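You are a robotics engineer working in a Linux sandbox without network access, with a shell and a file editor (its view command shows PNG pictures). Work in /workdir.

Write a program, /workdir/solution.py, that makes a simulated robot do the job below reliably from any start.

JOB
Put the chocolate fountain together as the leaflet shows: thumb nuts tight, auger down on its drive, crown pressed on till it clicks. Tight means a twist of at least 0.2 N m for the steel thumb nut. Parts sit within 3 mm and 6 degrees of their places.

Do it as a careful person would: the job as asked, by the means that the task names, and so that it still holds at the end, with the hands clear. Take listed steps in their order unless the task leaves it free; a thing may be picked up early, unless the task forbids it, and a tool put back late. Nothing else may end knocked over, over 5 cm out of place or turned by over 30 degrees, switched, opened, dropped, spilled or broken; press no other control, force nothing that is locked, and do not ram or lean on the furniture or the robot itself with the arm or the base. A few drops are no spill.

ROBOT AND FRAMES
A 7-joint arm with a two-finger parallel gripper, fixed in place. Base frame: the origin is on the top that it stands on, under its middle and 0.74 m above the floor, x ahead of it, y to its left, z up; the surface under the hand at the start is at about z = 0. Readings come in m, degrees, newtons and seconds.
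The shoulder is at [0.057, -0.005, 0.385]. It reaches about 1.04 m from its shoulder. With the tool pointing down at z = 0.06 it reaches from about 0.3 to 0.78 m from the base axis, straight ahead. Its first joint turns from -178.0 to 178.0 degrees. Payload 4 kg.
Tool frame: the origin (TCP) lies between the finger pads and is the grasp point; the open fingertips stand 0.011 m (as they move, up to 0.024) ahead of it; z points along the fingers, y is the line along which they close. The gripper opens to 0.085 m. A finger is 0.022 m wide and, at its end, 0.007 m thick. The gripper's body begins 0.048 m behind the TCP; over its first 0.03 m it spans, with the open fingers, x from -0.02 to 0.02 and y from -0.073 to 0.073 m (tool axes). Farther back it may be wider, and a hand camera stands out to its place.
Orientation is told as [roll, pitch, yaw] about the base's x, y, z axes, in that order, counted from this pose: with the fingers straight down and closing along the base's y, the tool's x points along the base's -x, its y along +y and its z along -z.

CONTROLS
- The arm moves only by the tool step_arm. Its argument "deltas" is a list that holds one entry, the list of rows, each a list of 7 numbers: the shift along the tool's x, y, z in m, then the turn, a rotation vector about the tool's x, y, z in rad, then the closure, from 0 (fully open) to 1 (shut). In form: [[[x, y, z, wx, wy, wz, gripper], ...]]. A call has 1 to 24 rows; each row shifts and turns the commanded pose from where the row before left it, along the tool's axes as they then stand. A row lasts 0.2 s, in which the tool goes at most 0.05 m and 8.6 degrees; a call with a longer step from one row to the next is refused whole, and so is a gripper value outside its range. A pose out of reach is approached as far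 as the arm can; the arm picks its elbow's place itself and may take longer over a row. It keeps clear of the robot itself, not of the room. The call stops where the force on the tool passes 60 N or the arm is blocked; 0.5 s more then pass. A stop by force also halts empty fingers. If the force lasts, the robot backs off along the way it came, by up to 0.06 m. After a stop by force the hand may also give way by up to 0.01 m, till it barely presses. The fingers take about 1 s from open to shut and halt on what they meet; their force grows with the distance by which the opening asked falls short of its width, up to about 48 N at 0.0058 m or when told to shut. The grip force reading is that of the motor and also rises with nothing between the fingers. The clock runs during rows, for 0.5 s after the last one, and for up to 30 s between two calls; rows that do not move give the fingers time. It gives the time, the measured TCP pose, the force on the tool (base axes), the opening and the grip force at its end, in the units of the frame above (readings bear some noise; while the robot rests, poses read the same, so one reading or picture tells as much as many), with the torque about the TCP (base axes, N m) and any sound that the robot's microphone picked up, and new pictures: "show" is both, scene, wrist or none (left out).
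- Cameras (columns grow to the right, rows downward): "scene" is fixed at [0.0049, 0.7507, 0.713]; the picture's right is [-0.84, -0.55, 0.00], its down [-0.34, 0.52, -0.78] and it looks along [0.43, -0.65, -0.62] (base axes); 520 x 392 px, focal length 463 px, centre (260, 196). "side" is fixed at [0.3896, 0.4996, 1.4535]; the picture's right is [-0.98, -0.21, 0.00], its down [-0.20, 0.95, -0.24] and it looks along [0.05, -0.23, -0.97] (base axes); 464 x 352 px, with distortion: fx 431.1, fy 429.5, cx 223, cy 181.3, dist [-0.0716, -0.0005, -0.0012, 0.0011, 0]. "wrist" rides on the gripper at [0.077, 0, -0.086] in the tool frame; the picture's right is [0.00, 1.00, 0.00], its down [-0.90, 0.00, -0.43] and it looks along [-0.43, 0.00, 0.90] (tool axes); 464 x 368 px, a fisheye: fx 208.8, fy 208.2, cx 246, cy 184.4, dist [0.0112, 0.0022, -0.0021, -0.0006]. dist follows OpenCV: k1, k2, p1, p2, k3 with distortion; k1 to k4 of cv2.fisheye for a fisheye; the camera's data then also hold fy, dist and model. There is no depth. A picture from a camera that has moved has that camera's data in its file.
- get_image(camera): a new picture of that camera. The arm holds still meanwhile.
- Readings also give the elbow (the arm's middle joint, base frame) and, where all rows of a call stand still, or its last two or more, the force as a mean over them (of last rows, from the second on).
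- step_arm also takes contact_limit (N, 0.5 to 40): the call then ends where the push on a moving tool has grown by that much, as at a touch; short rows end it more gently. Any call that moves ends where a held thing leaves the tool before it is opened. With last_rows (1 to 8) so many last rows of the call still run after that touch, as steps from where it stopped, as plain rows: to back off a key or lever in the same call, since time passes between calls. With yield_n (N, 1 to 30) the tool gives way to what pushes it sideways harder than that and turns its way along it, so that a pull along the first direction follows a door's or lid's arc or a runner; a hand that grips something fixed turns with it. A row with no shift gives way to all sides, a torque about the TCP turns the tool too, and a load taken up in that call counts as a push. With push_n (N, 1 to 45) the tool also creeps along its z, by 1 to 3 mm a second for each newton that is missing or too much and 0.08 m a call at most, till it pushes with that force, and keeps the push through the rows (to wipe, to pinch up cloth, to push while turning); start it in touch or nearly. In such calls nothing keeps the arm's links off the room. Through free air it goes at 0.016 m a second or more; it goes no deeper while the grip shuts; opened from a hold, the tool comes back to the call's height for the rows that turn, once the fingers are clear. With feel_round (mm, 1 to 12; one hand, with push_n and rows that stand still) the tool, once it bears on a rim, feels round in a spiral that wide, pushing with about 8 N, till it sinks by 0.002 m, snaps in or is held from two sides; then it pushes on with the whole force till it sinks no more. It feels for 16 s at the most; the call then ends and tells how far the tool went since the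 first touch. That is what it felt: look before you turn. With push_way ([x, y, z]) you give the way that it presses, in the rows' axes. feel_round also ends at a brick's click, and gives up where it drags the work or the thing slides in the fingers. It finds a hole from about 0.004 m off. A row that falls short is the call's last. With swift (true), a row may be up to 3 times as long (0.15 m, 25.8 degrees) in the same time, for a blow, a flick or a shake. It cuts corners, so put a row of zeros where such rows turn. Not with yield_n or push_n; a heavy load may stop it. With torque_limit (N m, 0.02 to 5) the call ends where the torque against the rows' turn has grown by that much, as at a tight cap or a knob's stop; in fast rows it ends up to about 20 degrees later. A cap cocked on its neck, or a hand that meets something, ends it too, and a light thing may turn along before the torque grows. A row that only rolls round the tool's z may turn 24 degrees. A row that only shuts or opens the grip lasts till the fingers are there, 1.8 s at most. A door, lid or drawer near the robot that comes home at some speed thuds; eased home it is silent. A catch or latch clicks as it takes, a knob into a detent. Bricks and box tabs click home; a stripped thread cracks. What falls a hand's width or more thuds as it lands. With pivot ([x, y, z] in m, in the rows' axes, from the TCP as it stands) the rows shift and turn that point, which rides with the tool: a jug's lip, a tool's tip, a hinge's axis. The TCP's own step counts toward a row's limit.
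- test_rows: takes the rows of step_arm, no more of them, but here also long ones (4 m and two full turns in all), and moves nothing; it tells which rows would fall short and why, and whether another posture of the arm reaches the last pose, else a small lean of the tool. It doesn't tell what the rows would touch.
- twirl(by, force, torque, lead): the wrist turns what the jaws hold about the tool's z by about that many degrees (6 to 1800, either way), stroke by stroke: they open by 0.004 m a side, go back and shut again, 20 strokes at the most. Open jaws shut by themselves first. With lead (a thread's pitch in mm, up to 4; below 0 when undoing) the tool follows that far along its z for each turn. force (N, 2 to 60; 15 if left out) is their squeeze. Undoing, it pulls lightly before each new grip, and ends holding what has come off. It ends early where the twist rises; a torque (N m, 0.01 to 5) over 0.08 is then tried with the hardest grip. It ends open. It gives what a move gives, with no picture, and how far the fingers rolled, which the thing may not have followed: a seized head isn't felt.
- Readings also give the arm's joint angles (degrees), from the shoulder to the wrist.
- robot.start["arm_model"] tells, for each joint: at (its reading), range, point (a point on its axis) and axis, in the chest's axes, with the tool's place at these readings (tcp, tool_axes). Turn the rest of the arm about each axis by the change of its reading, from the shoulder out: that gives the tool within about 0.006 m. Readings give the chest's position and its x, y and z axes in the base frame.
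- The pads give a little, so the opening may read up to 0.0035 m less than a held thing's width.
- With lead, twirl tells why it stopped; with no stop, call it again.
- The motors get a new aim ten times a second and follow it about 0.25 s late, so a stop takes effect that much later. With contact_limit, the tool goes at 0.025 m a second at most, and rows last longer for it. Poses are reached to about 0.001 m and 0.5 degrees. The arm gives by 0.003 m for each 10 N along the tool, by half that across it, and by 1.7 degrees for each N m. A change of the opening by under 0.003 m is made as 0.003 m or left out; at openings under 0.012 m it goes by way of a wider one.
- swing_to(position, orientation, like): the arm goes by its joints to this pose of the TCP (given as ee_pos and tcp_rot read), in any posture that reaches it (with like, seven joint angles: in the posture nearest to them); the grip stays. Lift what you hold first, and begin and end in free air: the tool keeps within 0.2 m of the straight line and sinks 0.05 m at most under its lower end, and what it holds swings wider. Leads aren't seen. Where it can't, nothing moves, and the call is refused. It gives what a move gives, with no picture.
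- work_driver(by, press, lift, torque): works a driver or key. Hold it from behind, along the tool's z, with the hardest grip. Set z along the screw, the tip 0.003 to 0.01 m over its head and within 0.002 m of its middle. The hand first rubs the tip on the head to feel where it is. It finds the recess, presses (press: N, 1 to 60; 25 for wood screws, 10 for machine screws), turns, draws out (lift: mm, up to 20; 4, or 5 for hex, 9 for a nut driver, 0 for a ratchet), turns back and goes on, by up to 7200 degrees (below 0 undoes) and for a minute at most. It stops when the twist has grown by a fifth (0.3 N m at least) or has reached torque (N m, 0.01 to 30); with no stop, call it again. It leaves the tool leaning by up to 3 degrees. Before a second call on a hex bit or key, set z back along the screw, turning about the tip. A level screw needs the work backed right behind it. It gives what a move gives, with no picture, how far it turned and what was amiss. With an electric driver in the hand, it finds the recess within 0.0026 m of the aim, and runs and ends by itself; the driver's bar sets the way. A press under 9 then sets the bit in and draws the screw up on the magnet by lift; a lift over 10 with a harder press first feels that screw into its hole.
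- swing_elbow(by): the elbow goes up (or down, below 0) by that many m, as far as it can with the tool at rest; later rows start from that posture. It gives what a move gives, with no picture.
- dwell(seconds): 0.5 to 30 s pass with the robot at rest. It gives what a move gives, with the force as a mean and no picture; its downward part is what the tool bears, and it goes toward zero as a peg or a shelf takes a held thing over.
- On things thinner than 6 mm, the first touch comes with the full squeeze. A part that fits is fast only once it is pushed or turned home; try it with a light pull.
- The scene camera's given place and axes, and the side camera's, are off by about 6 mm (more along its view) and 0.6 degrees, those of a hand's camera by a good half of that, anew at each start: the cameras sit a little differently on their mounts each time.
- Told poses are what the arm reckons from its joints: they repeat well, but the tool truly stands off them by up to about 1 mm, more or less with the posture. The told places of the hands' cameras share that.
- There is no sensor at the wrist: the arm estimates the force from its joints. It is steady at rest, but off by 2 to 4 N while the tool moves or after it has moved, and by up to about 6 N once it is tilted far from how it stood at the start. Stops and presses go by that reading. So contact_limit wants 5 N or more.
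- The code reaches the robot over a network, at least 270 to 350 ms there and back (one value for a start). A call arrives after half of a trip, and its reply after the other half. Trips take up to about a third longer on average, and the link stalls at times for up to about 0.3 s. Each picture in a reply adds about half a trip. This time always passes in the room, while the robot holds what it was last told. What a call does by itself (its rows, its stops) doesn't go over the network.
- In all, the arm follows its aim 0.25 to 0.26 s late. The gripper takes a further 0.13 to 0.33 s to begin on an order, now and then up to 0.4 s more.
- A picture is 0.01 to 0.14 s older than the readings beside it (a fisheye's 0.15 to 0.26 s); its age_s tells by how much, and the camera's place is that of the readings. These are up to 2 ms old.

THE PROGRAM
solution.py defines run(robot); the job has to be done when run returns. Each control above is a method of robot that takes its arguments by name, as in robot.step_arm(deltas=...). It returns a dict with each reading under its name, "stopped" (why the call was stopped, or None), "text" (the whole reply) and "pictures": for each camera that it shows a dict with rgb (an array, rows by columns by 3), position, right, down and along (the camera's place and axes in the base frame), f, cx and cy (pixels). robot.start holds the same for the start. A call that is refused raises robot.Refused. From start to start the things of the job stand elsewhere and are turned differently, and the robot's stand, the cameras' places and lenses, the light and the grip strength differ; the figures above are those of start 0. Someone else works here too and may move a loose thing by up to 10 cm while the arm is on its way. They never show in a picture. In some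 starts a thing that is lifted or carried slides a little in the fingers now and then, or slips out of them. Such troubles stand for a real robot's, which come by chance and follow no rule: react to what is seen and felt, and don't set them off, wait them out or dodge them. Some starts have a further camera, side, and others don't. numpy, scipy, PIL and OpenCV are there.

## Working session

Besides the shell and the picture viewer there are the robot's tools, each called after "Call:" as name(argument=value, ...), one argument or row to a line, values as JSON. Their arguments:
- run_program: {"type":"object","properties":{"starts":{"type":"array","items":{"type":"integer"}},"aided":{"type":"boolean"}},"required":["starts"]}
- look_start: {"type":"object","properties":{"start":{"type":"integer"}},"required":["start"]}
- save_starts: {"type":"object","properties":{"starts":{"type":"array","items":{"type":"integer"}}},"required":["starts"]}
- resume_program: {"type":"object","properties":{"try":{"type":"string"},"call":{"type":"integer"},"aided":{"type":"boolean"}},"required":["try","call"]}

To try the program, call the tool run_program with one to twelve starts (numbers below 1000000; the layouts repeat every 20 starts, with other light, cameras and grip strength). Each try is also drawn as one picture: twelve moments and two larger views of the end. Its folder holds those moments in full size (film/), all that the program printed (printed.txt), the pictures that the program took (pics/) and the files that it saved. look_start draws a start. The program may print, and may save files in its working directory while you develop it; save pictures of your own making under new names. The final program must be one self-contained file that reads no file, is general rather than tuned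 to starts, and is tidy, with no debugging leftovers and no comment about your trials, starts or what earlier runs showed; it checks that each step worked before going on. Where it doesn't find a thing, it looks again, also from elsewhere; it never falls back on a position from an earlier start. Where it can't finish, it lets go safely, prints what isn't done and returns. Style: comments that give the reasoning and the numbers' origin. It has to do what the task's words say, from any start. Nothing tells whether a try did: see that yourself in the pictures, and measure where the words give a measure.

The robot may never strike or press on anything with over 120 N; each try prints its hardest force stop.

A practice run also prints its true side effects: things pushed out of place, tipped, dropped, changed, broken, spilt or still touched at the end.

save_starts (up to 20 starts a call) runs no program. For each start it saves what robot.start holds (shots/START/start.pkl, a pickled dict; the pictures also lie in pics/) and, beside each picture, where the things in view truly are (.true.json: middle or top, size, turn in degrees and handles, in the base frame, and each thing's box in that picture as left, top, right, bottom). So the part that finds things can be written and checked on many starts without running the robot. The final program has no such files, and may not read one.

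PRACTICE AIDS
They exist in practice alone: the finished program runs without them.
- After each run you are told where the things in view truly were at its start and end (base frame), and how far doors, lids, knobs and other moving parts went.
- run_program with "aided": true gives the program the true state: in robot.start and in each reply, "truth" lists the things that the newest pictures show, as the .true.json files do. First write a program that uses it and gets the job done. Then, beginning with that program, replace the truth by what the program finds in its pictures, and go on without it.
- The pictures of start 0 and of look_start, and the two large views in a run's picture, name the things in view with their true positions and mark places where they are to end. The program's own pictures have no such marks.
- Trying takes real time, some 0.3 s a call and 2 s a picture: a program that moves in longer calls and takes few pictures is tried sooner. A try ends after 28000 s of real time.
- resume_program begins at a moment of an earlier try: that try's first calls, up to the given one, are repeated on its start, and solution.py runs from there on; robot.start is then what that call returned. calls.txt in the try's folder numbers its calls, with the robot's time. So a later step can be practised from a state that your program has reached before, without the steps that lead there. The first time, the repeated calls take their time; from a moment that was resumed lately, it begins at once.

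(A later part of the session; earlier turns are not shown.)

```bash
cd /workdir && cat src/g_hand.py
```

```text
# ---------------------------------------------------------------------------- handling parts

# width: as the jaws read it.  hold: height of the grip above the part's foot.  depth: how far
# ahead of the TCP that point lies.  leans: of the hand, the preferred one first.  mouth: height
# in the part of the hole that has to find its mate.  play: half of what that hole forgives.
Grip = namedtuple('Grip', 'width hold depth leans mouth play')
GRIPS = {
    'seal': Grip(0.026, 0.0065, 0.0205, (0, 8, -8), 0, 0.002),
    'column': Grip(0.038, 0.152, 0.008, (15, 22, 8, 30), 0, 0.0008),
    'nut': Grip(0.026, 0.011, 0.018, (20, 26, 32, 38, 44), 0, 0.001),
    'auger': Grip(0.012, 0.188, 0.018, (0, 10, -10, 18, -18), 0, 0.002),
    # What goes down the column is held from the side, so that the palm passes the auger's tip.
    'large': Grip(0.045, 0.040, 0.011, (-62, -66, -58), 0.0245, 0.0012),
    'middle': Grip(0.045, 0.040, 0.011, (-54, -58, -50, -62), 0.0245, 0.0012),
    'small': Grip(0.045, 0.040, 0.011, (-42, -35, -50, -58), 0.0245, 0.0012),
    'sleeve': Grip(0.0455, 0.018, 0.011, (-56, -60, -52, -45, -64), 0, 0.0012),
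    'crown': Grip(0.055, 0.022, 0.010, (0, 8, -8, 16), 0, 0.0015),
}
# A long part that lies is gripped at a slant and brought upright on the way; the column is then
# held nearer to its balance.
LYING_GRIPS = {'column': GRIPS['column']._replace(hold=0.1, leans=(45, 52, 40, 60)),
               'auger': GRIPS['auger']._replace(leans=(45, -45, 35, -55, 55, -65))}
SKIRT_GRIP = GRIPS['crown']._replace(width=0.045, hold=0, depth=0.018)     # when it is upside down
ALL_SIDES = range(0, 360, 15)


def grip_pose(grip, foot, side, lean, top=UP, ground=None):
    """The hand's pose on a part whose axis points along `top`."""
    axes, point = hand_axes(side, lean), foot + grip.hold * top
    # The pads, 0.022 wide, keep their lower corner 2 mm above the ground or the part's foot.
    corner = (fingertip(grip.width) - grip.depth) * -axes[2, 2] + 0.011 * abs(axes[2, 0])
    point[2] = max(point[2], (foot[2] if ground is None else ground) + corner + 0.002)
    return point - grip.depth * axes[:, 2], axes


class Hand:
    """Takes a part, keeps track of how it sits in the fingers, and sets it down."""

    def __init__(self, bench):
        self.bench, self.arm, self.room = bench, bench.arm, bench.room
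        self.name = None        # of the held part
        self.part = None        # its Pose in the tool frame
        self.source = None      # the hand's pose where it was taken
        self.grip = None
        self.regripped = []

    def opening(self, spare):
        return min(self.grip.width + spare, WIDEST)

    def crowding(self, pose, lift, spare, skip):
        """A cost for how near the open hand comes to other things on its way down to a pose."""
        ground = 'board' if self.bench.on_board(pose[0] + 0.018 * pose[1][:, 2]) else 'table'
        hand = hand_balls(self.opening(spare))
        gap = min(self.room.clearance(placed(hand, *raised(pose, h)), (ground, *skip))
                  for h in np.linspace(0, lift, 4))
        return 3000 * max(0, 0.012 - gap) if gap > 0.003 else np.inf

    def slanted_ways(self, name, part, lean, after):
        """The ways down onto a tilted part such that a turn from `lean` to `after` raises it."""
        tilt, top, ways = tilt_of(part), part.axes[:, 2], []
        ground = max(part.foot[2] - SHAPES[kind(name)].foot_height(tilt),
                     BOARD_TOP * self.bench.on_board(part.foot + self.grip.hold * top))
        sides = [bearing(top) + 90 + 90 * way for way in (1, -1) if way * (after - lean) >= 0]
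        if tilt > 172 or (tilt < 20 and after == lean):
            sides = ALL_SIDES
        for side, (rise, cost) in itertools.product(sides, ((0, 0), (0.005, 100))):
            pose = raised(grip_pose(self.grip, part.foot, side, lean, top, ground), rise)
            ways.append((cost + self.crowding(pose, 0.06, 0.024, [name]),
                         [raised(pose, 0.06), pose], after))
        return ways

    def ways_to_take(self, name, part, lean):
        """The ways down onto a part that give the hand this lean once the part is upright."""
        if not stands(part):
            return [way for first in (lean - tilt_of(part), lean + tilt_of(part)) if abs(first) < 62
                    for way in self.slanted_ways(name, part, first, lean)]
        across = bearing(part.axes[:, 1])
        poses = [grip_pose(self.grip, part.foot, side, lean)
                 for side in ((across, across + 180) if name == 'column' else ALL_SIDES)]
        return [(self.crowding(pose, 0.06, 0.024, [name]), [raised(pose, 0.06), pose], lean)
                for pose in poses]

    def ways_to_tip(self, name, part):
        """The ways to grip a part just to set it down better, each with the lean for that.

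        The hand turns by a right angle at most, so what is upside down goes onto its side first.
        The flat seal needs less, for it drops onto its face.  A part that is long or only leans a
        little, or where the hand has no room to turn, merely gets a better place.
        """
        tilt, ways = tilt_of(part), []
        turn = min(tilt - 90 * (tilt > 105), 40 if name == 'seal' else 90)
        halves = (0,) if tilt < 20 or name in LYING_GRIPS else (turn / 2, -turn / 2, 0)
        for middle, half in itertools.product((0, -10, 15, -25, 30, -42), halves):
            if -60 < middle - abs(half) and middle + abs(half) < 50:
                ways += [(cost + 400 * (not half), *way) for cost, *way
                         in self.slanted_ways(name, part, middle - half, middle + half)]
        return ways

    def tip(self, lean):
        """Set the held part down at this lean, on a near and free place, ready to be taken."""
        arm, name, shape, ways = self.arm, self.name, SHAPES[kind(self.name)], []

        def room_for(balls):
            return self.room.clearance(balls, ('board', 'table'))

        def merit(place):
            free = room_for(np.array([[*place, shape.radius]]))
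            return min(free, 0.05) - 0.05 * apart(place, arm.p)

        # Where parts stood at first, the ground is known to be level.
        first = self.bench.first
        places = [first[other].foot for other in (TIERS if name in TIERS else SMALL_PARTS)
                  if stands(first[other]) and other != 'auger']
        for place, side in itertools.product(sorted(places, key=merit)[-3:], ALL_SIDES):
            axes = hand_axes(side, lean)
            part = Pose(place, axes @ self.part.axes, 1)
            part = part._replace(foot=place - at(part.axes[:, 2], 0) * shape.height / 2
                                 + shape.foot_height(tilt_of(part)) * UP)
            pose = (part.foot - axes @ self.part.foot, axes)
            if room_for(placed(arm.load, *pose)) < 0:
                continue
            cost = self.crowding(pose, 0.06, 0.016, []) - 3000 * merit(place)
            if 60 < tilt_of(part) < 135:        # on its side, it must suit the next grip
                then = next(arm.ranked(self.ways_to_take(name, part, 45) if shape.long
                                       else self.ways_to_tip(name, part), arm.q), None)
                cost += then.cost if then else np.inf
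            ways.append((cost, [raised(pose, 0.06), pose], None))
        arm.touch_down(arm.go_to_best(ways).poses[1])
        self.let_go()
        self.withdraw()

    def best_lean(self, name, places):
        """The lean that suits both where the part is and places(lean), where it is to go.

        None if the part cannot be taken so as it is.
        """
        arm, part, costs = self.arm, self.bench.things[name], {}
        for rank, lean in enumerate(self.grip.leans):
            if costs and min(costs.values()) < 25 * rank + 60:
                break
            pick = next(arm.ranked(self.ways_to_take(name, part, lean), arm.q), None)
            if place := next(arm.ranked(places(lean), pick.q if pick else arm.q), None):
                costs[lean] = (pick.cost if pick else np.inf) + place.cost + 25 * rank
        if not costs:
            raise Trouble('its place is out of reach')
        return min(costs, key=costs.get) if min(costs.values()) < np.inf else None

    def come_to(self, name, ways):
        """Bring the open jaws round a part.  Returns the way taken, or None if the part is not
        as it was noted."""
        arm, bench = self.arm, self.bench
        old = bench.things[name]
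        arm.jaws(self.opening(0.024))
        way = arm.go_to_best(ways)
        if bench.still_there(name, bench.look()):
            new, (p, axes) = bench.things[name], way.poses[1]
            turn = rot_z(bearing(new.axes[:, 0]) - bearing(old.axes[:, 0]))
            pose = (new.foot + turn @ (p - old.foot), turn @ axes)
            arm.move(raised(pose, 0.04))
            # It is seen once more, unless it has fallen and may lie hidden from here.
            if not arm.move(pose, step=0.005, contact_limit=10) and (
                    bench.still_there(name, bench.look()) or not stands(old)
            ) and np.linalg.norm(bench.things[name].foot - new.foot) < 0.005:
                return way
            arm.move(raised(pose, 0.06))
        print(f'{name}: not as it was, looking again')
        bench.find_again(name, middle_of(name, old))
        return None

    def lift(self, name):
        """Shut the jaws on a part, note how it sits in them, and lift it."""
        arm, bench = self.arm, self.bench
        self.source = arm.aim
        arm.jaws(max(self.grip.width - 0.012, 0))       # far enough under its width for full force
        if abs(arm.gap - self.grip.width) > 0.004:
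            raise Trouble(f'the jaws closed to {1000 * arm.gap:.0f} mm')
        # The jaws have centred it.  It still rests, so one picture tells its place exactly.
        part, across = bench.things[name], arm.axes[:, 1]
        held = part.foot + part.axes[:, 2] * (part.axes[:, 2] @ (arm.p - part.foot))
        spin = 0 if name == 'column' else wrap(bearing(across @ part.axes), 180)
        bench.forget(name)
        bench.trails.pop(name, None)
        self.name = name
        self.hold(fit([bench.look()], SHAPES[kind(name)],
                      part.foot - across * (across @ (held - arm.p)), part.axes @ rot_z(spin),
                      leeway(name, part, 0.6)))
        if outside(PLATE, placed(arm.load, *arm.aim)) < 0.005:
            self.draw_out()
        if arm.move(raised(self.source, 0.06), step=0.005, contact_limit=20):
            raise Trouble('it is caught on something')

    def draw_out(self):
        """Move the held part sideways, just above the ground, till it is clear of the plate."""
        (p, axes), balls, ground = self.source, self.arm.balls(), ('board', 'table')

        def merit(shift):
            gaps = [self.room.clearance(placed(balls, p + share * shift, axes), skip)
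                    for share, skip in ((0.5, (*ground, 'plate')), (1, ground))]
            return min(*gaps, 0.008) - 0.02 * np.linalg.norm(shift)

        shift = max((far * heading(side) for far in np.arange(0.01, 0.08, 0.01)
                     for side in ALL_SIDES), key=merit)
        self.arm.move(raised(self.source, 0.006), step=0.003)
        if self.arm.shift(shift, step=0.005, contact_limit=SLIDE):
            raise Trouble('it is caught on something')
        self.source = (p + shift, axes)
        DBG('drawn out',fm(1000*shift),'%.4f'%merit(shift))

    def take(self, name, places):
        """Pick a part up so that it can go to places(lean); returns that lean."""
        bench = self.bench
        for _ in range(9):          # a nut that lies upside down takes four rounds
            part, self.grip = bench.things[name], GRIPS[kind(name)]
            if name in LYING_GRIPS and not stands(part):
                self.grip = LYING_GRIPS[name]
            if name == 'crown' and tilt_of(part) > 105:
                self.grip = SKIRT_GRIP
            lean = self.best_lean(name, places) if stands(part) or name in LYING_GRIPS else None
            if lean is not None:
                if self.come_to(name, self.ways_to_take(name, part, lean)):
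                    self.lift(name)
                    return lean
            elif way := self.come_to(name, self.ways_to_tip(name, part)):
                print(f'{name}: it lies badly, setting it down better')
                self.lift(name)
                self.tip(way.extra)
                bench.find_again(name, middle_of(name, bench.things[name]))
        raise Trouble('could not get hold of it')

    def hold(self, pose):
        arm = self.arm
        self.part = Pose((pose.foot - arm.p) @ arm.axes, arm.axes.T @ pose.axes, pose.score)
        arm.load = placed(body_balls(self.name), self.part.foot, self.part.axes)

    def held_pose(self):
        arm = self.arm
        return Pose(arm.p + arm.axes @ self.part.foot, arm.axes @ self.part.axes, self.part.score)

    def holds(self):
        return bool(self.name) and abs(self.arm.gap - self.grip.width) < 0.006

    def check_hold(self, view):
        """See whether the part has slid in the fingers, and note how it sits now."""
        name, old, grip = self.name, self.held_pose(), self.grip
        if not self.holds():
            raise Lost('the jaws are empty')
        # Its own x runs from pad to pad: it can sink, and pivot about that line.  One picture
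        # tells distance poorly, so a shift along the line of sight is read as sinking.
        pivot = {'auger': 0.5, 'nut': 0.5, 'column': 1.5}.get(kind(name), 2)
        spin = 2 * (name == 'column')
        new = fit([view], SHAPES[kind(name)], old.foot, old.axes, (0.5, 0.3, 3, pivot, 0.2, spin))
        if new.score < 0.7 * old.score:
            wide = fit([view], SHAPES[kind(name)], old.foot, old.axes,
                       (0.7, 3, 6, 3.5 * pivot, 0.5, spin))
            new = wide if wide.score > new.score + 0.05 else new
        holes = np.array([[side * STUD / 1000 * (name == 'column'), 0, grip.mouth]
                          for side in (1, -1)])
        shifts = new.foot - old.foot + holes @ (new.axes - old.axes).T
        sunk, aside = abs(shifts[0, 2]), np.hypot(*shifts.T[:2]).max()
        tilt = np.degrees(np.linalg.norm(np.cross(old.axes[:, 2], new.axes[:, 2])))
        DBG('hold',name,fm(1000*shifts.mean(0)@old.axes),'%.1f'%(1000*aside),'tilt %.1f'%tilt,'s %.2f/%.2f'%(new.score,old.score))
        if new.score < 0.2:         # too faint to tell anything
            return
        if sunk > 0.0025 and kind(name) in ('column', 'nut') and self.regripped.count(name) < 2:
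            # Their holes forgive less than such a reading may be off: they get a new grip.
            self.regripped.append(name)
            raise Trouble('it has slid in the fingers')
        if aside > grip.play or sunk > 0.003 or tilt > 5:
            self.hold(new._replace(score=old.score))

    def pose_for(self, foot, yaw=None):
        """The hand's nearest pose that has the part upright with its foot at a place."""
        axes = self.arm.aim[1]
        axes = rot_of(np.cross(axes @ self.part.axes[:, 2], UP)) @ axes
        if yaw is not None:
            axes = rot_z(wrap(yaw - bearing(axes @ self.part.axes[:, 0]), 180)) @ axes
        return foot - axes @ self.part.foot, axes

    def sink(self, place, z, step, limit, yaw=None):
        """Lower the part toward a height till it meets something; the height that it got to."""
        self.arm.move(self.pose_for(at(place, z), yaw), step=step, contact_limit=limit)
        return self.held_pose().foot[2]

    def enter(self, place, rim, past, yaw):
        """Start the part on its mate; where it is stopped, try round about.  Returns where.

        rim: height of its foot when it meets its mate.  past: a height that shows it is on.
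        """
        offsets = [np.zeros(3)] + [2 * self.grip.play * ring * heading(a + 30 * ring)
                                   for ring in (1, 2) for a in (0, 180, 60, 240, 120, 300)]
        for offset in offsets:
            self.sink(place + offset, rim + 0.008, 0.005, SLIDE, yaw)
            self.check_hold(self.bench.look())
            self.sink(place + offset, rim + 0.006, 0.005, SLIDE, yaw)
            stop = self.sink(place + offset, past - 0.004, 0.002, TOUCH, yaw)
            DBG('enter',self.name,fm(1000*offset[:2]),'stop %.1f'%(1000*stop),fm(self.arm.force))
            if stop < past:
                return place + offset
            self.arm.shift(max(rim + 0.006 - stop, 0.004) * UP, step=0.004)
        raise Trouble('it does not go onto its place')

    def set_down(self, place, early):
        """Lower the part till it bears on its place, which may be up to `early` higher."""
        stop = self.held_pose().foot[2]
        for _ in range(4):          # rubbing on the way down can end a move as a touch does
            if stop > place[2] + early + 0.006:
                stop = self.sink(place, place[2] + early + 0.003, 0.005, SLIDE)
        for _ in range(3):
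            stop = self.sink(place, place[2] - 0.010, 0.002, TOUCH)
            DBG('down',self.name,'stop %.1f'%(1000*(stop-place[2])),fm(self.arm.force))
            if stop < place[2] + early:
                break
        if not place[2] - 0.008 < stop < place[2] + early + 0.005:
            raise Trouble('it does not come to rest at the right height')

    def let_go(self):
        """Open the jaws; the part is noted where they leave it."""
        self.bench.note(self.name, self.held_pose())
        self.name, self.arm.load = None, None
        self.arm.jaws(self.opening(0.016))

    def withdraw(self):
        arm = self.arm
        back = arm.aim[0] - 0.03 * arm.aim[1][:, 2]
        with suppress(OutOfReach):      # the next way is planned from where the hand got to
            arm.move((back, arm.aim[1]), (back + 0.03 * UP, arm.aim[1]), step=0.015)

    def put_back(self):
        """Return the held part to where it was taken."""
        self.arm.go_to_best([(0, [raised(self.source, 0.06), self.source], None)])
        self.arm.touch_down(self.source)
        self.let_go()
```

```bash
cd /workdir && cat src/h_job.py
```

```text
# ---------------------------------------------------------------------------- the job

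# The leaflet's order.  Heights of a part's foot: in the finished fountain, where it meets the rim
# of its mate, where it is surely past that rim, and where it may rest when it is first set down.
# The drive ends at 0.080, the studs at 0.093 and the column at 0.242; a tier's hole begins
# 0.0245 above its foot.
Seat = namedtuple('Seat', 'home rim past rest')
SEATS = {
    'seal': Seat(0.060, 0.080, 0.078, 0.077),
    'column': Seat(0.072, 0.093, 0.083, 0.076),
    'nut 1': Seat(0.0755, 0.093, 0.086, 0.086),
    'nut 2': Seat(0.0755, 0.093, 0.086, 0.086),
    'auger': Seat(0.068, 0.242, 0.232, 0.081),
    'large': Seat(0.100, 0.2175, 0.208, 0.104),
    'sleeve 1': Seat(0.142, 0.242, 0.233, 0.146),
    'middle': Seat(0.143, 0.2175, 0.208, 0.147),
    'sleeve 2': Seat(0.185, 0.242, 0.233, 0.189),
    'small': Seat(0.186, 0.2175, 0.208, 0.190),
    'crown': Seat(0.232, 0.242, 0.238, 0.237),
}
AUGER_TOP = 0.268                       # its home and its length
PITCH = 0.00125                         # how far a nut sinks in a turn
NUT_LOOSE, NUT_SHUT = 0.036, 0.018      # openings between strokes and during them


class Job:
    def __init__(self, robot):
        self.arm = Arm(robot, Room())
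        self.bench = Bench(self.arm)
        self.hand = Hand(self.bench)
        self.done = []
        self.correction = np.zeros(3)   # where the column was felt, from the base's middle

    def prepare(self):
        self.bench.survey()
        self.bench.look_closely()
        self.measure_base()

    def measure_base(self):
        bench = self.bench
        column = bench.things.get('column')
        bare = not column or apart(column.foot, bench.things['bowl'].foot) > 0.1
        bench.measure_base('studs' if bare else 'column' if 'nut 2' not in self.done else None)
        for name in self.done:
            bench.note(name, Pose(self.home(name), bench.things['bowl'].axes, 1))

    def home(self, name):
        bowl = self.bench.things['bowl']
        side = {'nut 1': 1, 'nut 2': -1}.get(name, 0)
        return at(bowl.foot + side * STUD / 1000 * bowl.axes[:, 0], SEATS[name].home)

    def sides_of_stud(self, name, lean):
        """The first and the last side of a stud from which a leaning hand clears the column."""
        outward = bearing(self.home(name) - self.bench.things['bowl'].foot)
        free = max(60, lean + 38)           # this leaves 4 mm
        return outward + free, outward - free

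    def ways_home(self, name, lean):
        """The ways in which the hand can come down with a part on its home."""
        hand, seat, home = self.hand, SEATS[name], self.home(name)
        lift = (AUGER_TOP if 'auger' in self.done else seat.rim) + 0.03 - seat.home
        if kind(name) == 'nut':
            poses = [grip_pose(hand.grip, home, side, lean)
                     for side in np.linspace(*self.sides_of_stud(name, lean), 9)]
            return [(4 * abs(index - 4), [raised(pose, lift), pose], None)
                    for index, pose in enumerate(poses)]
        across = bearing(self.bench.things['bowl'].axes[:, 1])
        poses = [grip_pose(hand.grip, home, side, lean)
                 for side in ((across, across + 180) if name == 'column' else ALL_SIDES)]
        mates = {'auger': ['column'], 'crown': ['column', 'auger']}.get(name, [])
        return [(hand.crowding(pose, lift, 0.016, [name, *mates]), [raised(pose, lift), pose], None)
                for pose in poses]

    def base_shift(self, view):
        """How the base seems to lie off its noted place from here.

        The arm's own error changes with its posture, by up to 1 mm; more is a false reading.
        """
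        bowl = self.bench.things['bowl']
        seen = fit([view], SHAPES['bowl'], bowl.foot, UPRIGHT, (1, 1, 0, 0, 0, 0))
        DBG('base',fm(1000*(seen.foot-bowl.foot)[:2]),'%.2f'%seen.score)
        if seen.score < 0.25:
            raise Trouble('the base is not where it was')
        return (seen.foot - bowl.foot) * (apart(seen.foot, bowl.foot) < 0.0012)

    def place(self, name):
        """Fetch a part, start it on its mate, lower it till it bears and let go."""
        hand, seat = self.hand, SEATS[name]
        lean = hand.take(name, lambda lean: self.ways_home(name, lean))
        self.arm.go_to_best(self.ways_home(name, lean))
        view = self.bench.look()
        hand.check_hold(view)
        in_bowl = kind(name) in ('seal', 'column', 'nut')
        aim = self.home(name) + (self.base_shift(view) if in_bowl else self.correction)
        yaw = bearing(self.bench.things['bowl'].axes[:, 0]) if name == 'column' else None
        aim = hand.enter(aim, seat.rim, seat.past, yaw)
        if not in_bowl and name != 'auger':
            self.correction = (self.correction + aim - self.home(name)) / 2
        hand.set_down(aim, seat.rest - seat.home)
        hand.let_go()
        hand.withdraw()

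    def seen_home(self, name, views, height):
        """A part's pose at about this height on its mate, or None if it does not show there."""
        shape, bowl = SHAPES['tip' if name == 'auger' else kind(name)], self.bench.things['bowl']
        pose = fit(views, shape, at(self.home(name), height), bowl.axes,
                   (1.5, 1.5, 4, 0, 0, name == 'column'))
        DBG('seen',name,fm(1000*(pose.foot-self.home(name))),'%.2f'%pose.score)
        return pose if pose.score > 0.2 else None

    def height(self, name):
        """How far above its home a part stands, by pictures from where the hand has left it."""
        bench = self.bench
        views = [bench.look(), bench.look_aside()]
        self.base_shift(views[1])       # the part is in its place only if the base still is
        pose = self.seen_home(name, views, bench.things[name].foot[2])
        if not pose:
            raise Trouble('it is not to be seen in its place')
        bench.note(name, pose)
        return pose.foot[2] - SEATS[name].home

    def press_home(self, name, opening, face, is_home):
        """Press on a part's face with the fingertips astride the shaft, harder and harder.

        is_home is asked after each push, with the heights that have been left so far.
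        """
        arm = self.arm
        end = at(self.bench.things[name].foot, SEATS[name].home + face + fingertip(opening))
        arm.jaws(opening)
        _, pose = arm.go_to_best([(0, [(end + h * UP, hand_axes(side, 0)) for h in (0.05, 0)], None)
                                  for side in ALL_SIDES]).poses
        arm.touch_down(pose)
        left = [np.inf]
        for force in (14, 20, 26, 32, 38, 45):      # a push fit takes 45 N at the most
            arm.press(force)
            DBG('press',force,'%.1f'%(1000*(arm.p[2]-end[2])),fm(arm.force),arm.gap,arm.snapped)
            left.append(arm.p[2] - end[2])
            if pressed := is_home(left):
                break
        arm.shift(0.065 * UP, step=0.012)
        arm.aim = (arm.p, arm.axes)     # the push has taken the aim deeper than the hand
        arm.jaws(0.05)                  # out of the camera's way
        if not pressed:
            raise Trouble('it does not go home')

    def strokes(self, name):
        """The arcs round a stud along which the hand may turn its nut."""
        ways = []
        for lean, span in itertools.product(GRIPS['nut'].leans, (90, 45)):  # flats are 45 apart
            first, last = self.sides_of_stud(name, lean)
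            for index, side in enumerate(np.linspace(first, last + span, 5)):
                poses = [grip_pose(GRIPS['nut'], self.home(name), side - span * share, lean)
                         for share in (0, 0.5, 1)]
                ways.append((2.5 * (90 - span) + 1.5 * lean + 5 * abs(index - 2),
                             [raised(poses[0], 0.06), *poses], (side, span, lean)))
        return ways

    def measure_nut(self, name, views):
        """Note where a nut is on its stud, if the pictures show it well; true if they do."""
        foot = self.bench.things[name].foot
        pose = fit(views, SHAPES['nut'], foot, UPRIGHT, (1, 1, 1.5, 0, 0, 0))
        DBG('nut',fm(1000*(pose.foot-foot)),'z %.1f'%(1000*pose.foot[2]),'%.2f'%pose.score,fm(self.arm.force))
        if pose.score > 0.3:
            self.bench.note(name, pose)
        return pose.score > 0.3

    def pries_jaws(self, poses):
        """Turn the shut jaws through the poses one by one; true if the nut forces them apart.

        The torque reading is too coarse to prove a nut tight, but the jaws are not: they press
        its flats, 10 mm wide, with 30 N or more, so it takes over 0.3 N m to turn them off these.
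        """
        gaps = [self.arm.gap]
        for pose in poses:
            self.arm.move(pose)
            gaps.append(self.arm.gap)
            if gaps[-1] > min(gaps) + 0.0008:       # the corners are 2 mm wider than the flats
                DBG('pried',fm(1000*np.array(gaps)))
                return True
        DBG('not pried',fm(1000*np.array(gaps)))
        return False

    def screw(self, name):
        """Turn a nut down its stud, stroke by stroke, till it is tight."""
        arm, bench, home = self.arm, self.bench, SEATS[name].home
        arm.jaws(NUT_LOOSE)
        first, span, lean = arm.go_to_best(self.strokes(name)).extra

        def hand_at(turned):
            foot = bench.things[name].foot - turned / 360 * PITCH * UP
            return grip_pose(GRIPS['nut'], foot, first - turned, lean)

        def arc(start, end):
            rows = int(abs(end - start) / 8.3) + 1      # a row may turn by 8.6 degrees
            return [hand_at(a) for a in np.linspace(start, end, rows + 1)[1:]]

        def turned():
            return wrap(first - bearing(np.cross(UP, arm.aim[1][:, 1])))

        if arm.move(hand_at(0), step=0.005, contact_limit=SLIDE):
            raise Trouble('the jaws do not get round it')
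        back, stiff = [], False
        for stroke in range(12 * 360 // span):          # the thread has six and a half turns
            arm.move(*back, hand_at(0), (*hand_at(0), NUT_SHUT), turn=8.5)
            if arm.gap < GRIPS['nut'].width - 0.004:
                raise Trouble('it is not on its stud')
            foot, views = bench.things[name].foot, []
            if stiff or foot[2] <= home:
                if self.pries_jaws(arc(0, span)):
                    break
                stiff = False
            else:
                # Now and then, pictures from both ends of a stroke keep the jaws on the nut.
                views = [bench.look()] if stroke % 6 == 0 else []
                # Twice the 0.2 N m asked, since the torque reading wanders by 0.15.
                stiff = arm.move(*arc(0, span), turn=8.5, torque_limit=0.4)
                if stiff: DBG('stop',stroke,'%.0f'%turned())
            if stiff or not views or not self.measure_nut(name, views + [bench.look()]):
                z = max(foot[2] - turned() / 360 * PITCH, home)
                bench.note(name, Pose(at(foot, z), UPRIGHT, 1))
            back = [(*arm.aim, NUT_LOOSE), *arc(turned(), 0)]
        else:
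            raise Trouble('it does not get tight')
        arm.move((*arm.aim, NUT_LOOSE), *arc(turned(), 0), turn=8.5)
        views = [bench.look()]
        arm.move(*arc(0, span), turn=8.5)
        self.measure_nut(name, views + [bench.look()])
        self.hand.withdraw()
        if bench.things[name].foot[2] > home + 0.003:
            raise Trouble('it is tight before it is down')

    def seat_auger(self):
        """Its socket slips onto the square drive unless the corners meet: then it is turned on."""
        arm, grip = self.arm, GRIPS['auger']
        for _ in range(4):
            if self.height('auger') < 0.004:        # on top of the drive it stands 9 mm high
                return
            foot = at(self.home('auger'), self.bench.things['auger'].foot[2])
            turns = [[grip_pose(grip, foot, side + by, 0) for by in (0, 20, 40)]
                     for side in ALL_SIDES]
            _, *turn = arm.go_to_best([(0, [raised(t[0], 0.05), *t], None) for t in turns]).poses
            if not arm.move(turn[0], step=0.005, contact_limit=SLIDE):
                arm.move((*turn[0], 0), *turn[1:], (*turn[-1], grip.width + 0.016))
            self.hand.withdraw()
        raise Trouble('it is not down on its drive')

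    def fasten(self, name):
        """Do what a part needs once it sits on its mate, and see that it is home.

        Tiers and sleeves need nothing: they were felt to bear at the right height on the column.
        """
        if kind(name) == 'nut':
            return self.screw(name)
        if name == 'auger':
            return self.seat_auger()
        if name == 'seal':
            # A push fit on the drive.  The arm tells heights to 1 mm: where as much is left after
            # a second, harder push, the seal bears on the bowl's floor.
            self.press_home(name, 0.016, 0.008,
                            lambda left: left[-1] < 0.0005 or max(left[-2:]) < 0.0017)
        if name == 'crown':
            # Pressed on its floor, where the fingertips cannot wedge in its rim, till it clicks.
            self.press_home(name, 0.021, 0.014, lambda left: self.arm.snapped)
        if name in ('seal', 'crown'):
            self.bench.note(name, Pose(self.home(name), UPRIGHT, 1))
        if name in ('seal', 'column', 'crown') and self.height(name) > 0.004:
            raise Trouble('it is not down in its place')

    def free_hand(self):
        """After a failed step: set down what is held, and draw the open hand back."""
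        arm, hand = self.arm, self.hand
        arm.aim = (arm.p, arm.axes)
        if hand.holds():
            try:
                hand.put_back()
            except Trouble as trouble:
                print(f'while putting it back: {trouble}')
                arm.aim = (arm.p, arm.axes)
        if hand.name:
            hand.let_go()
        else:
            arm.jaws(min(arm.gap + 0.012, WIDEST))
        hand.withdraw()

    def locate(self, name):
        """Find a part after a failed step; true if it sits on its mate."""
        bench, seat = self.bench, SEATS[name]
        if name in bench.things:
            last = middle_of(name, bench.things[name])
        else:       # the last search has failed: now it takes in the whole of the part's way
            last = (bench.first[name].foot + bench.things['bowl'].foot) / 2
        if apart(last, bench.things['bowl'].foot) < 0.1:
            home = self.home(name)
            side = bearing(home - bench.things['bowl'].foot) - bearing(-home)
            target = home + SHAPES[kind(name)].height * UP * (name == 'auger')
            views = [bench.look_at(target, 0.18, wrap(side) * (kind(name) == 'nut') + turn, 10)
                     for turn in (40, -40)]
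            pose = self.seen_home(name, views, (seat.home + seat.rest) / 2)
            if pose and pose.foot[2] < seat.rest + 0.006:
                bench.note(name, pose)
                return True
        bench.find_again(name, last)
        return False

    def fit_part(self, name):
        """Fit a part; after a failed step, see how things stand and go on from there."""
        trouble = None
        for _ in range(7):
            try:
                if trouble:
                    self.free_hand()
                # The base may have been moved, also by the tightening of the nuts.
                if not isinstance(trouble, Lost) and (trouble or name == 'auger'):
                    self.measure_base()
                if not (trouble and self.locate(name)):
                    self.arm.snapped = False
                    self.place(name)
                self.fasten(name)
                self.done.append(name)
                return
            except Trouble as new:
                print(f'{name}: {new}')
                DBG('TROUBLE',new)
                trouble = new
        raise trouble


def run(robot):
    job = Job(robot)
    try:
        job.prepare()
        for name in SEATS:
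            job.fit_part(name)
    except (Trouble, robot.Refused) as trouble:
        print(f'Stopped: {trouble}.  Not fitted:',
              ', '.join(name for name in SEATS if name not in job.done))
        try:
            job.free_hand()
        except (Trouble, robot.Refused) as trouble:
            print(f'The hand could not draw back: {trouble}')
    else:
        print('The fountain is put together.')
```

```bash
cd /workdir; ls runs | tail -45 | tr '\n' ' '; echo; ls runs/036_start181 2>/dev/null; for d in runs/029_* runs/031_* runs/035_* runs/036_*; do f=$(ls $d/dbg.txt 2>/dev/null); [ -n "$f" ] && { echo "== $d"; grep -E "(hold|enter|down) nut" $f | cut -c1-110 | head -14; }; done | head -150
```

```text
034_start227 034_start228 034_start230 034_start231 034_start233 034_start235 034_start238 034_start239 035_start140 035_start141 035_start142 035_start144 035_start147 035_start148 035_start150 035_start151 035_start153 035_start155 035_start157 035_start158 036_start143 036_start145 036_start146 036_start149 036_start152 036_start154 036_start161 036_start181 036_start241 036_start261 036_start281 036_start301 037_start160 037_start162 037_start163 037_start164 037_start165 037_start166 037_start167 037_start168 037_start169 037_start170 037_start171 037_start321 038_start163 
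calls.txt
dbg.txt
film
film.png
log.pkl
pics
printed.txt
solution.py
state.pkl
== runs/029_start101
103 hold nut 1 [0.0 -0.1 -0.3] 0.1 tilt 0.1 s 0.47/0.51
105 hold nut 1 [0.2 -0.0 0.0] 0.2 tilt 0.0 s 0.53/0.51
107 enter nut 1 [0.0 0.0] stop 83.4 [-1.1 1.2 0.5]
108 down nut 1 stop 7.9 [-0.8 1.2 0.5]
267 hold nut 2 [-0.2 -0.1 -0.3] 0.2 tilt 0.3 s 0.53/0.57
269 hold nut 2 [0.0 -0.1 0.0] 0.1 tilt 0.2 s 0.56/0.57
271 enter nut 2 [0.0 0.0] stop 83.4 [-4.0 -1.1 6.4]
272 down nut 2 stop 7.9 [-3.9 -0.5 2.6]
== runs/029_start103
154 hold nut 1 [0.0 -0.2 -0.4] 0.2 tilt 0.3 s 0.47/0.64
156 hold nut 1 [0.2 -0.2 0.6] 0.3 tilt 0.3 s 0.47/0.64
158 enter nut 1 [0.0 0.0] stop 83.4 [-2.0 0.9 1.5]
159 down nut 1 stop 7.9 [-1.3 0.9 -0.1]
248 hold nut 2 [-0.0 0.0 -0.3] 0.1 tilt 0.1 s 0.42/0.63
250 hold nut 2 [-0.2 -0.1 0.0] 0.2 tilt 0.1 s 0.40/0.63
252 enter nut 2 [0.0 0.0] stop 83.5 [2.5 0.7 3.1]
253 down nut 2 stop 8.0 [1.5 1.3 0.8]
== runs/029_start105
98 hold nut 1 [-0.0 0.1 0.1] 0.1 tilt 0.1 s 0.44/0.52
100 hold nut 1 [0.1 0.2 -0.4] 0.2 tilt 0.1 s 0.45/0.52
102 enter nut 1 [0.0 0.0] stop 83.7 [0.1 -1.5 1.7]
103 down nut 1 stop 8.2 [0.5 -0.2 0.2]
187 hold nut 2 [0.8 -0.2 0.6] 0.8 tilt 0.3 s 0.52/0.46
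189 hold nut 2 [0.8 -0.2 0.2] 0.9 tilt 0.3 s 0.56/0.46
191 enter nut 2 [0.0 0.0] stop 83.7 [-0.3 -0.6 3.3]
192 down nut 2 stop 8.3 [0.0 -0.3 0.8]
== runs/029_start109
118 hold nut 1 [0.7 -0.3 -0.2] 0.7 tilt 0.2 s 0.33/0.46
120 hold nut 1 [0.3 -0.2 -0.4] 0.4 tilt 0.1 s 0.37/0.46
122 enter nut 1 [0.0 0.0] stop 83.4 [-1.1 -0.6 1.7]
123 down nut 1 stop 7.9 [-0.9 -0.7 1.8]
214 hold nut 2 [-0.2 -0.2 0.7] 0.2 tilt 0.0 s 0.34/0.44
216 hold nut 2 [0.3 -0.1 0.3] 0.3 tilt 0.1 s 0.40/0.44
218 enter nut 2 [0.0 0.0] stop 83.4 [-1.0 0.2 1.0]
219 down nut 2 stop 7.9 [-0.7 -0.1 -1.2]
== runs/029_start114
97 hold nut 1 [0.0 -0.1 -0.4] 0.1 tilt 0.5 s 0.39/0.52
99 hold nut 1 [-0.0 -0.0 -0.2] 0.0 tilt 0.1 s 0.42/0.52
101 enter nut 1 [0.0 0.0] stop 83.4 [-1.0 2.6 7.5]
102 down nut 1 stop 7.9 [-1.5 1.4 5.6]
192 hold nut 2 [0.5 0.2 0.5] 0.5 tilt 0.1 s 0.39/0.55
194 hold nut 2 [0.7 0.2 -0.2] 0.7 tilt 0.2 s 0.41/0.55
196 enter nut 2 [0.0 0.0] stop 83.6 [-3.7 -1.3 1.2]
197 down nut 2 stop 8.1 [-3.8 -1.1 1.0]
== runs/029_start115
148 hold nut 1 [-0.6 -0.1 0.5] 0.6 tilt 0.2 s 0.44/0.56
150 hold nut 1 [-0.9 -0.2 -0.4] 0.9 tilt 0.2 s 0.47/0.56
152 enter nut 1 [0.0 0.0] stop 83.6 [-0.1 0.7 1.5]
153 down nut 1 stop 8.1 [0.6 1.3 -0.8]
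265 hold nut 2 [-0.5 -0.2 -0.4] 0.6 tilt 0.0 s 0.55/0.63
267 hold nut 2 [-0.1 -0.1 0.1] 0.2 tilt 0.0 s 0.44/0.63
269 enter nut 2 [0.0 0.0] stop 83.4 [1.1 1.4 -0.5]
270 down nut 2 stop 7.9 [1.2 1.3 -0.3]
== runs/031_start116
94 hold nut 1 [0.3 0.2 -0.6] 0.3 tilt 0.1 s 0.42/0.60
96 hold nut 1 [0.0 0.1 0.4] 0.1 tilt 0.0 s 0.47/0.60
98 enter nut 1 [0.0 0.0] stop 83.5 [2.5 -1.5 4.5]
99 down nut 1 stop 8.0 [1.0 -1.7 3.3]
190 hold nut 2 [0.5 0.0 -0.5] 0.5 tilt 0.0 s 0.57/0.51
192 hold nut 2 [-0.1 -0.0 -0.1] 0.1 tilt 0.0 s 0.58/0.51
194 enter nut 2 [0.0 0.0] stop 83.6 [-1.5 -2.7 3.4]
195 down nut 2 stop 8.1 [-0.7 -2.7 1.0]
== runs/031_start117
117 hold nut 1 [-0.9 -0.2 -0.3] 0.9 tilt 0.1 s 0.41/0.48
119 hold nut 1 [-0.4 -0.1 -0.5] 0.4 tilt 0.0 s 0.43/0.48
121 enter nut 1 [0.0 0.0] stop 83.7 [1.6 -0.1 1.4]
122 down nut 1 stop 8.2 [1.9 0.9 -0.9]
234 hold nut 2 [-0.0 0.2 -0.3] 0.2 tilt 0.2 s 0.41/0.56
236 hold nut 2 [-0.2 0.2 0.2] 0.3 tilt 0.3 s 0.46/0.56
238 enter nut 2 [0.0 0.0] stop 87.6 [-3.5 -1.2 0.1]
241 hold nut 2 [-0.5 0.3 -0.2] 0.6 tilt 0.4 s 0.48/0.56
243 enter nut 2 [1.7 1.0] stop 83.4 [-2.8 0.1 1.9]
244 down nut 2 stop 7.9 [-2.5 0.3 1.8]
== runs/031_start118
106 hold nut 1 [0.5 -0.2 0.2] 0.6 tilt 0.2 s 0.46/0.50
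108 hold nut 1 [0.6 -0.0 -0.4] 0.6 tilt 0.3 s 0.48/0.50
110 enter nut 1 [0.0 0.0] stop 83.7 [-4.6 -1.8 4.9]
111 down nut 1 stop 8.2 [-1.6 -1.1 0.1]
201 hold nut 2 [0.1 -0.1 0.2] 0.1 tilt 0.5 s 0.57/0.52
203 hold nut 2 [0.3 -0.1 0.5] 0.3 tilt 0.3 s 0.60/0.52
205 enter nut 2 [0.0 0.0] stop 84.0 [-0.1 0.3 1.7]
206 down nut 2 stop 8.5 [-0.6 0.1 1.1]
== runs/031_start119
100 hold nut 1 [0.2 -0.3 -1.1] 0.3 tilt 0.0 s 0.35/0.46
102 hold nut 1 [-0.1 -0.1 -0.9] 0.1 tilt 0.4 s 0.44/0.46
104 enter nut 1 [0.0 0.0] stop 83.3 [-1.1 2.4 3.6]
105 down nut 1 stop 7.8 [0.0 0.0 1.1]
191 hold nut 2 [0.1 0.5 0.7] 0.5 tilt 0.1 s 0.46/0.53
193 hold nut 2 [0.0 0.3 0.6] 0.3 tilt 0.2 s 0.44/0.53
195 enter nut 2 [0.0 0.0] stop 83.4 [-2.3 1.7 0.8]
196 down nut 2 stop 7.9 [-1.7 0.7 -0.8]
== runs/031_start122
99 hold nut 1 [0.2 0.1 0.4] 0.2 tilt 0.1 s 0.50/0.63
101 hold nut 1 [-0.0 0.1 0.6] 0.1 tilt 0.0 s 0.53/0.63
103 enter nut 1 [0.0 0.0] stop 83.4 [-0.6 -0.8 3.4]
104 down nut 1 stop 7.8 [0.1 -0.7 0.5]
194 hold nut 2 [0.0 -0.3 0.2] 0.3 tilt 0.3 s 0.61/0.53
196 hold nut 2 [-0.2 -0.3 0.1] 0.4 tilt 0.4 s 0.65/0.53
198 enter nut 2 [0.0 0.0] stop 83.5 [-0.4 -1.2 3.7]
199 down nut 2 stop 8.1 [-0.3 -1.0 0.8]
== runs/031_start135
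108 hold nut 1 [0.6 -0.3 -0.2] 0.6 tilt 0.3 s 0.40/0.57
110 hold nut 1 [0.4 -0.3 0.3] 0.5 tilt 0.1 s 0.43/0.57
112 enter nut 1 [0.0 0.0] stop 83.4 [-0.4 -0.6 1.3]
113 down nut 1 stop 7.9 [0.3 -0.4 -0.7]
204 hold nut 2 [-0.1 -0.3 -0.1] 0.3 tilt 0.2 s 0.45/0.54
206 hold nut 2 [-0.0 -0.2 0.4] 0.2 tilt 0.3 s 0.45/0.54
208 enter nut 2 [0.0 0.0] stop 83.5 [-0.9 0.9 1.9]
209 down nut 2 stop 8.0 [0.0 0.5 0.4]
== runs/035_start140
94 hold nut 1 [-0.1 -0.2 -0.3] 0.3 tilt 0.0 s 0.38/0.51
96 hold nut 1 [-0.2 -0.2 0.0] 0.3 tilt 0.1 s 0.43/0.51
98 enter nut 1 [0.0 0.0] stop 83.5 [-3.0 -1.4 2.8]
99 down nut 1 stop 8.0 [-1.0 -1.4 2.0]
220 hold nut 2 [0.1 0.3 0.4] 0.3 tilt 0.1 s 0.44/0.61
222 hold nut 2 [-0.3 0.2 0.3] 0.4 tilt 0.1 s 0.47/0.61
224 enter nut 2 [0.0 0.0] stop 83.4 [-2.3 0.0 3.1]
225 down nut 2 stop 7.9 [0.1 -0.3 0.7]
== runs/035_start141
125 hold nut 1 [-1.0 0.0 0.0] 1.0 tilt 0.0 s 0.46/0.63
127 hold nut 1 [-0.5 0.1 -0.1] 0.5 tilt 0.1 s 0.50/0.63
129 enter nut 1 [0.0 0.0] stop 83.3 [-1.4 -0.5 6.2]
130 down nut 1 stop 7.8 [-1.0 -0.3 3.4]
== runs/035_start142
99 hold nut 1 [0.0 0.1 0.8] 0.1 tilt 0.1 s 0.51/0.53
101 hold nut 1 [0.3 0.1 0.1] 0.3 tilt 0.2 s 0.50/0.53
103 enter nut 1 [0.0 0.0] stop 83.6 [-1.6 -2.3 3.0]
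104 down nut 1 stop 8.1 [-1.0 -2.0 0.6]
188 hold nut 2 [0.6 -0.2 0.3] 0.7 tilt 0.2 s 0.59/0.50
190 hold nut 2 [0.5 -0.3 -0.1] 0.6 tilt 0.3 s 0.59/0.50
192 enter nut 2 [0.0 0.0] stop 83.5 [-1.7 -1.9 5.0]
193 down nut 2 stop 8.0 [-0.4 -1.4 1.5]
== runs/035_start144
96 hold nut 1 [0.2 -0.1 -0.7] 0.2 tilt 0.1 s 0.34/0.54
98 hold nut 1 [-0.8 0.1 -0.9] 0.8 tilt 0.2 s 0.40/0.54
100 enter nut 1 [0.0 0.0] stop 88.0 [-1.7 0.3 -1.0]
103 hold nut 1 [-0.3 -0.0 -1.4] 0.3 tilt 0.4 s 0.39/0.54
105 enter nut 1 [1.7 1.0] stop 88.3 [0.2 0.7 -0.8]
108 hold nut 1 [-0.1 0.0 -1.4] 0.1 tilt 0.2 s 0.34/0.54
110 enter nut 1 [-1.7 -1.0] stop 87.8 [-1.3 -0.5 -3.0]
113 hold nut 1 [0.0 0.0 -1.0] 0.1 tilt 0.4 s 0.37/0.54
115 enter nut 1 [0.0 2.0] stop 83.7 [-3.3 -0.1 1.8]
116 down nut 1 stop 8.4 [-1.1 0.1 -0.7]
223 hold nut 2 [0.2 -0.1 -0.1] 0.2 tilt 0.3 s 0.56/0.62
225 hold nut 2 [0.1 0.0 0.3] 0.1 tilt 0.2 s 0.57/0.62
227 enter nut 2 [0.0 0.0] stop 83.6 [-1.4 2.1 1.5]
228 down nut 2 stop 8.1 [-0.8 1.5 -0.3]
== runs/035_start147
108 hold nut 1 [-0.5 -0.2 -0.7] 0.6 tilt 0.1 s 0.34/0.49
```

```bash
cd /workdir && cat src/c_arm.py src/a_head.py
```

```text
# ---------------------------------------------------------------------------- moving

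# Limits in N for a light touch and for a long slide: the force reading is off by 2 to 4 N while
# the arm moves, and by up to 6 N over a long way.
TOUCH, SLIDE = 7, 12

Way = namedtuple('Way', 'cost q poses extra')


def travel_cost(q_from, q_to):
    change = np.abs(q_to - q_from)
    return 0.3 * change.max() + 0.08 * change.sum()


class Arm:
    """The robot's controls, with the commanded pose kept track of."""

    def __init__(self, robot, room):
        self.robot, self.room = robot, room
        self.snapped = False        # whether a snap has been heard
        self.offsets = np.zeros(7)  # of the joints' true angles from their readings
        self.read(robot.start)
        self.aim = (self.p, self.axes)
        self.opening = WIDEST       # as asked of the jaws
        self.load = None            # balls of the held part, in the tool frame

    def read(self, reply):
        self.reply = reply
        self.q = np.array(reply['joint angles'])
        shift, turn = arm_error(self.q, self.offsets)
        told = Rotation.from_euler('xyz', reply['tcp_rot'], degrees=True).as_matrix()
        self.p, self.axes = shift + turn @ reply['ee_pos'], turn @ told @ FINGERS_DOWN
        self.gap = reply['finger_gap']
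        self.force, self.torque = np.array(reply['ft_force']), np.array(reply['ft_torque'])
        self.snapped |= 'heard: snap' in reply['text']
        return reply['stopped']

    def set_offsets(self, offsets):
        self.offsets = offsets
        self.read(self.reply)
        self.aim = (self.p, self.axes)

    def judge(self, stopped, expected=False):
        """Turn a stop that was not asked for into an exception."""
        if stopped and 'left the tool' in stopped:
            raise Lost('the part slipped out of the fingers')
        if stopped and not expected:
            raise Trouble(stopped)

    def rows(self, poses, step, turn):
        """Rows through the poses, and the aim after each row.

        The robot takes rows to four decimals, so each row makes up for the rounding before it.
        A pose may carry a new opening as its third entry.
        """
        p, axes = self.aim
        rows, aims = [], []
        for goal, goal_axes, *opening in poses:
            self.opening = opening[0] if opening else self.opening
            closure = round(float(np.clip(1 - self.opening / WIDEST, 0, 1)), 4)
            p0, axes0, spin = p, axes, turn_of(axes.T @ goal_axes)
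            count = int(max(np.linalg.norm(goal - p) / step,
                            np.degrees(np.linalg.norm(spin)) / turn)) + 1
            for share in np.arange(1, count + 1) / count:
                shift = np.round(axes.T @ (p0 + share * (goal - p0) - p), 4)
                twist = np.round(turn_of(axes.T @ axes0 @ rot_of(share * spin)), 4)
                if opening and np.abs(shift).max() <= 1e-4 and np.abs(twist).max() <= 2e-4:
                    shift, twist = np.zeros(3), np.zeros(3)     # a still row waits for the jaws
                p, axes = p + axes @ shift, axes @ rot_of(twist)
                rows.append([*map(float, shift), *map(float, twist), closure])
                aims.append((p, axes))
        return rows, aims

    def move(self, *poses, step=0.035, turn=8.4, **options):
        """Go through the poses in straight lines; true if a limit that was asked for ended it."""
        rows, aims = self.rows(poses, step, turn)
        for first in range(0, len(rows), 24):
            start = self.aim[0]
            stopped = self.read(self.robot.step_arm(deltas=[rows[first:first + 24]], **options))
            self.aim = aims[first:first + 24][-1]
            if stopped and "row's line" in stopped and 'contact_limit' in options:
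                way = (self.aim[0] - start) / np.linalg.norm(self.aim[0] - start)
                self.aim = (start + way * (way @ (self.p - start)), self.aim[1])
            elif stopped or 'push_n' in options:
                self.aim = (self.p, self.axes)
            if stopped and 'left the tool' in stopped and self.load is None:
                # Nothing was carried: the fingers have only come off something.
                return self.move(poses[-1], step=step, turn=turn, **options)
            if stopped:
                self.judge(stopped, expected='asked' in stopped or 'push_n' in options)
                return True
            if 'out of reach' in self.reply['text'] and np.abs(self.p - self.aim[0]).max() > 0.003:
                self.aim = (self.p, self.axes)
                raise OutOfReach('the arm does not reach that far')
        return False

    def press(self, force):
        """Push straight down with a force for a second and a half."""
        self.move(*[(*self.aim, self.opening)] * 8, push_n=force,
                  push_way=(-UP @ self.aim[1]).tolist())

    def touch_down(self, pose):
        """Sink till something is met, which should be at about this pose."""
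        self.move(raised(pose, 0.022), step=0.005, contact_limit=SLIDE)
        self.move(raised(pose, -0.012), step=0.002, contact_limit=TOUCH)

    def shift(self, by, **options):
        return self.move((self.aim[0] + by, self.aim[1]), **options)

    def jaws(self, opening):
        self.move((*self.aim, opening))

    def rest(self, seconds=0.5):
        self.judge(self.read(self.robot.dwell(seconds=seconds)))

    def balls(self):
        hand = hand_balls(min(self.gap, WIDEST))
        return hand if self.load is None else np.vstack([hand, self.load])

    def swing(self, q, pose=None):
        """Go by the joints to q, halving the way where swing_to finds it too crooked."""
        p, axes = pose or forward(q)[:2]
        shift, turn = arm_error(q, self.offsets)
        told = Rotation.from_matrix(turn.T @ axes @ FINGERS_DOWN).as_euler('xyz', degrees=True)
        way = np.array([forward(s)[0] for s in np.linspace(self.q, q, 9)])
        crooked = (np.linalg.norm(way - np.linspace(way[0], way[-1], 9), axis=1).max() > 0.14
                   or way[:, 2].min() < min(way[0, 2], way[-1, 2]) - 0.035)
        if not crooked:
            try:
                stopped = self.read(self.robot.swing_to(
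                    position=((p - shift) @ turn).tolist(), orientation=told.tolist(),
                    like=q.tolist()))
            except self.robot.Refused:
                if np.abs(q - self.q).max() < 20:   # plain rows pick the elbow's place freely
                    self.move((p, axes))
                    return
            else:
                self.aim = (self.p, self.axes) if stopped else (p, axes)
                self.judge(stopped)
                return
        self.swing((self.q + q) / 2)
        self.swing(q, pose)

    def way_is_free(self, q_from, q_to, margin):
        balls = self.balls()
        # Links that are near the pole already may stay as near.
        own = min(margin, self.room.clearance(link_balls(q_from)) - 0.003)
        return all(self.room.clearance(placed(balls, *forward(q)[:2])) > margin
                   and self.room.clearance(link_balls(q)) > own
                   for q in np.linspace(q_from, q_to, int(np.abs(q_to - q_from).sum() / 8) + 3))

    def travel(self, pose, q):
        """Go to a pose in the posture q: up as far as the way needs, across, and down.

        Returns false, and stays, if there is no free way.
        """
        starts, ends = ways_up(self.q, self.aim), ways_up(q, pose)
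        # The margin covers what is not known exactly: places of things, and the swing's path.
        for margin in (0.025, 0.012):
            for a, b in sorted(itertools.product(starts, ends), key=lambda h: max(h) + sum(h)):
                if self.way_is_free(starts[a], ends[b], margin):
                    if a:
                        self.shift(a * UP)
                    self.swing(ends[b], raised(pose, b))
                    if b:
                        self.move(pose)
                    return True
        return False

    def ranked(self, options, q_from):
        """Options (cost, poses, anything) in each posture that follows them, the cheapest first."""
        waiting = []
        for own, poses, extra in sorted(options, key=lambda option: option[0]):
            while waiting and waiting[0].cost <= own:
                yield waiting.pop(0)
            if np.isfinite(own):
                waiting += [Way(own + cost + travel_cost(q_from, qs[0]), qs[0], poses, extra)
                            for cost, qs in self.room.postures(poses)]
                waiting.sort(key=lambda way: way.cost)
        yield from waiting

    def go_to_best(self, options):
        """Travel to the first pose of the cheapest option that there is a free way to."""
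        for way in itertools.islice(self.ranked(options, self.q), 40):
            if self.travel(way.poses[0], way.q):
                return way
        raise Trouble('the arm finds no way there')


"""Put the chocolate fountain together in the leaflet's order.

Seal on the drive, column on the studs, two thumb nuts, auger, large tier, sleeve, middle
tier, sleeve, small tier, crown.  Every part is found with the hand camera just before it is
gripped and measured again in the hand beside its place.  Lengths are in m, angles in degrees.
"""
import itertools
from collections import namedtuple
from contextlib import suppress
from functools import cached_property, lru_cache

import cv2
import numpy as np
from scipy.ndimage import maximum_filter
from scipy.optimize import least_squares
from scipy.spatial.transform import Rotation

UP = np.array([0.0, 0.0, 1.0])
UPRIGHT = np.eye(3)
BOARD_TOP, TRAY_TOP, BOWL_FLOOR = 0.02, 0.004, 0.06     # above the table
TALLEST = 0.27      # the leaflet, and the finished fountain


class Trouble(Exception):
    """A step did not work; it may be tried again."""


class Lost(Trouble):
    """The part has left the fingers."""


class OutOfReach(Trouble):
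    """The arm has stopped short of a pose."""


# ---------------------------------------------------------------------------- geometry

def rot_z(deg):
    c, s = np.cos(np.radians(deg)), np.sin(np.radians(deg))
    return np.array([[c, -s, 0], [s, c, 0], [0, 0, 1]])


def rot_y(deg):
    c, s = np.cos(np.radians(deg)), np.sin(np.radians(deg))
    return np.array([[c, 0, s], [0, 1, 0], [-s, 0, c]])


def rot_of(vector):
    return Rotation.from_rotvec(vector).as_matrix()


def turn_of(matrix):
    return Rotation.from_matrix(matrix).as_rotvec()


def heading(deg):
    return rot_z(deg)[:, 0]


def bearing(v):
    return float(np.degrees(np.arctan2(v[1], v[0])))


def wrap(deg, period=360):
    return (deg + period / 2) % period - period / 2


def at(p, z):
    return np.array([p[0], p[1], z])


def apart(a, b):
    """Level distance of two points."""
    return float(np.hypot(a[0] - b[0], a[1] - b[1]))


FINGERS_DOWN = np.diag([-1.0, 1.0, -1.0])


def hand_axes(side, lean):
    """Tool axes with the camera on the bearing `side` and the jaws closing level.

    lean > 0 tips the hand toward the camera's side, lean < 0 brings the camera on top.
    """
    return rot_z(side + 180) @ FINGERS_DOWN @ rot_y(-lean)
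```

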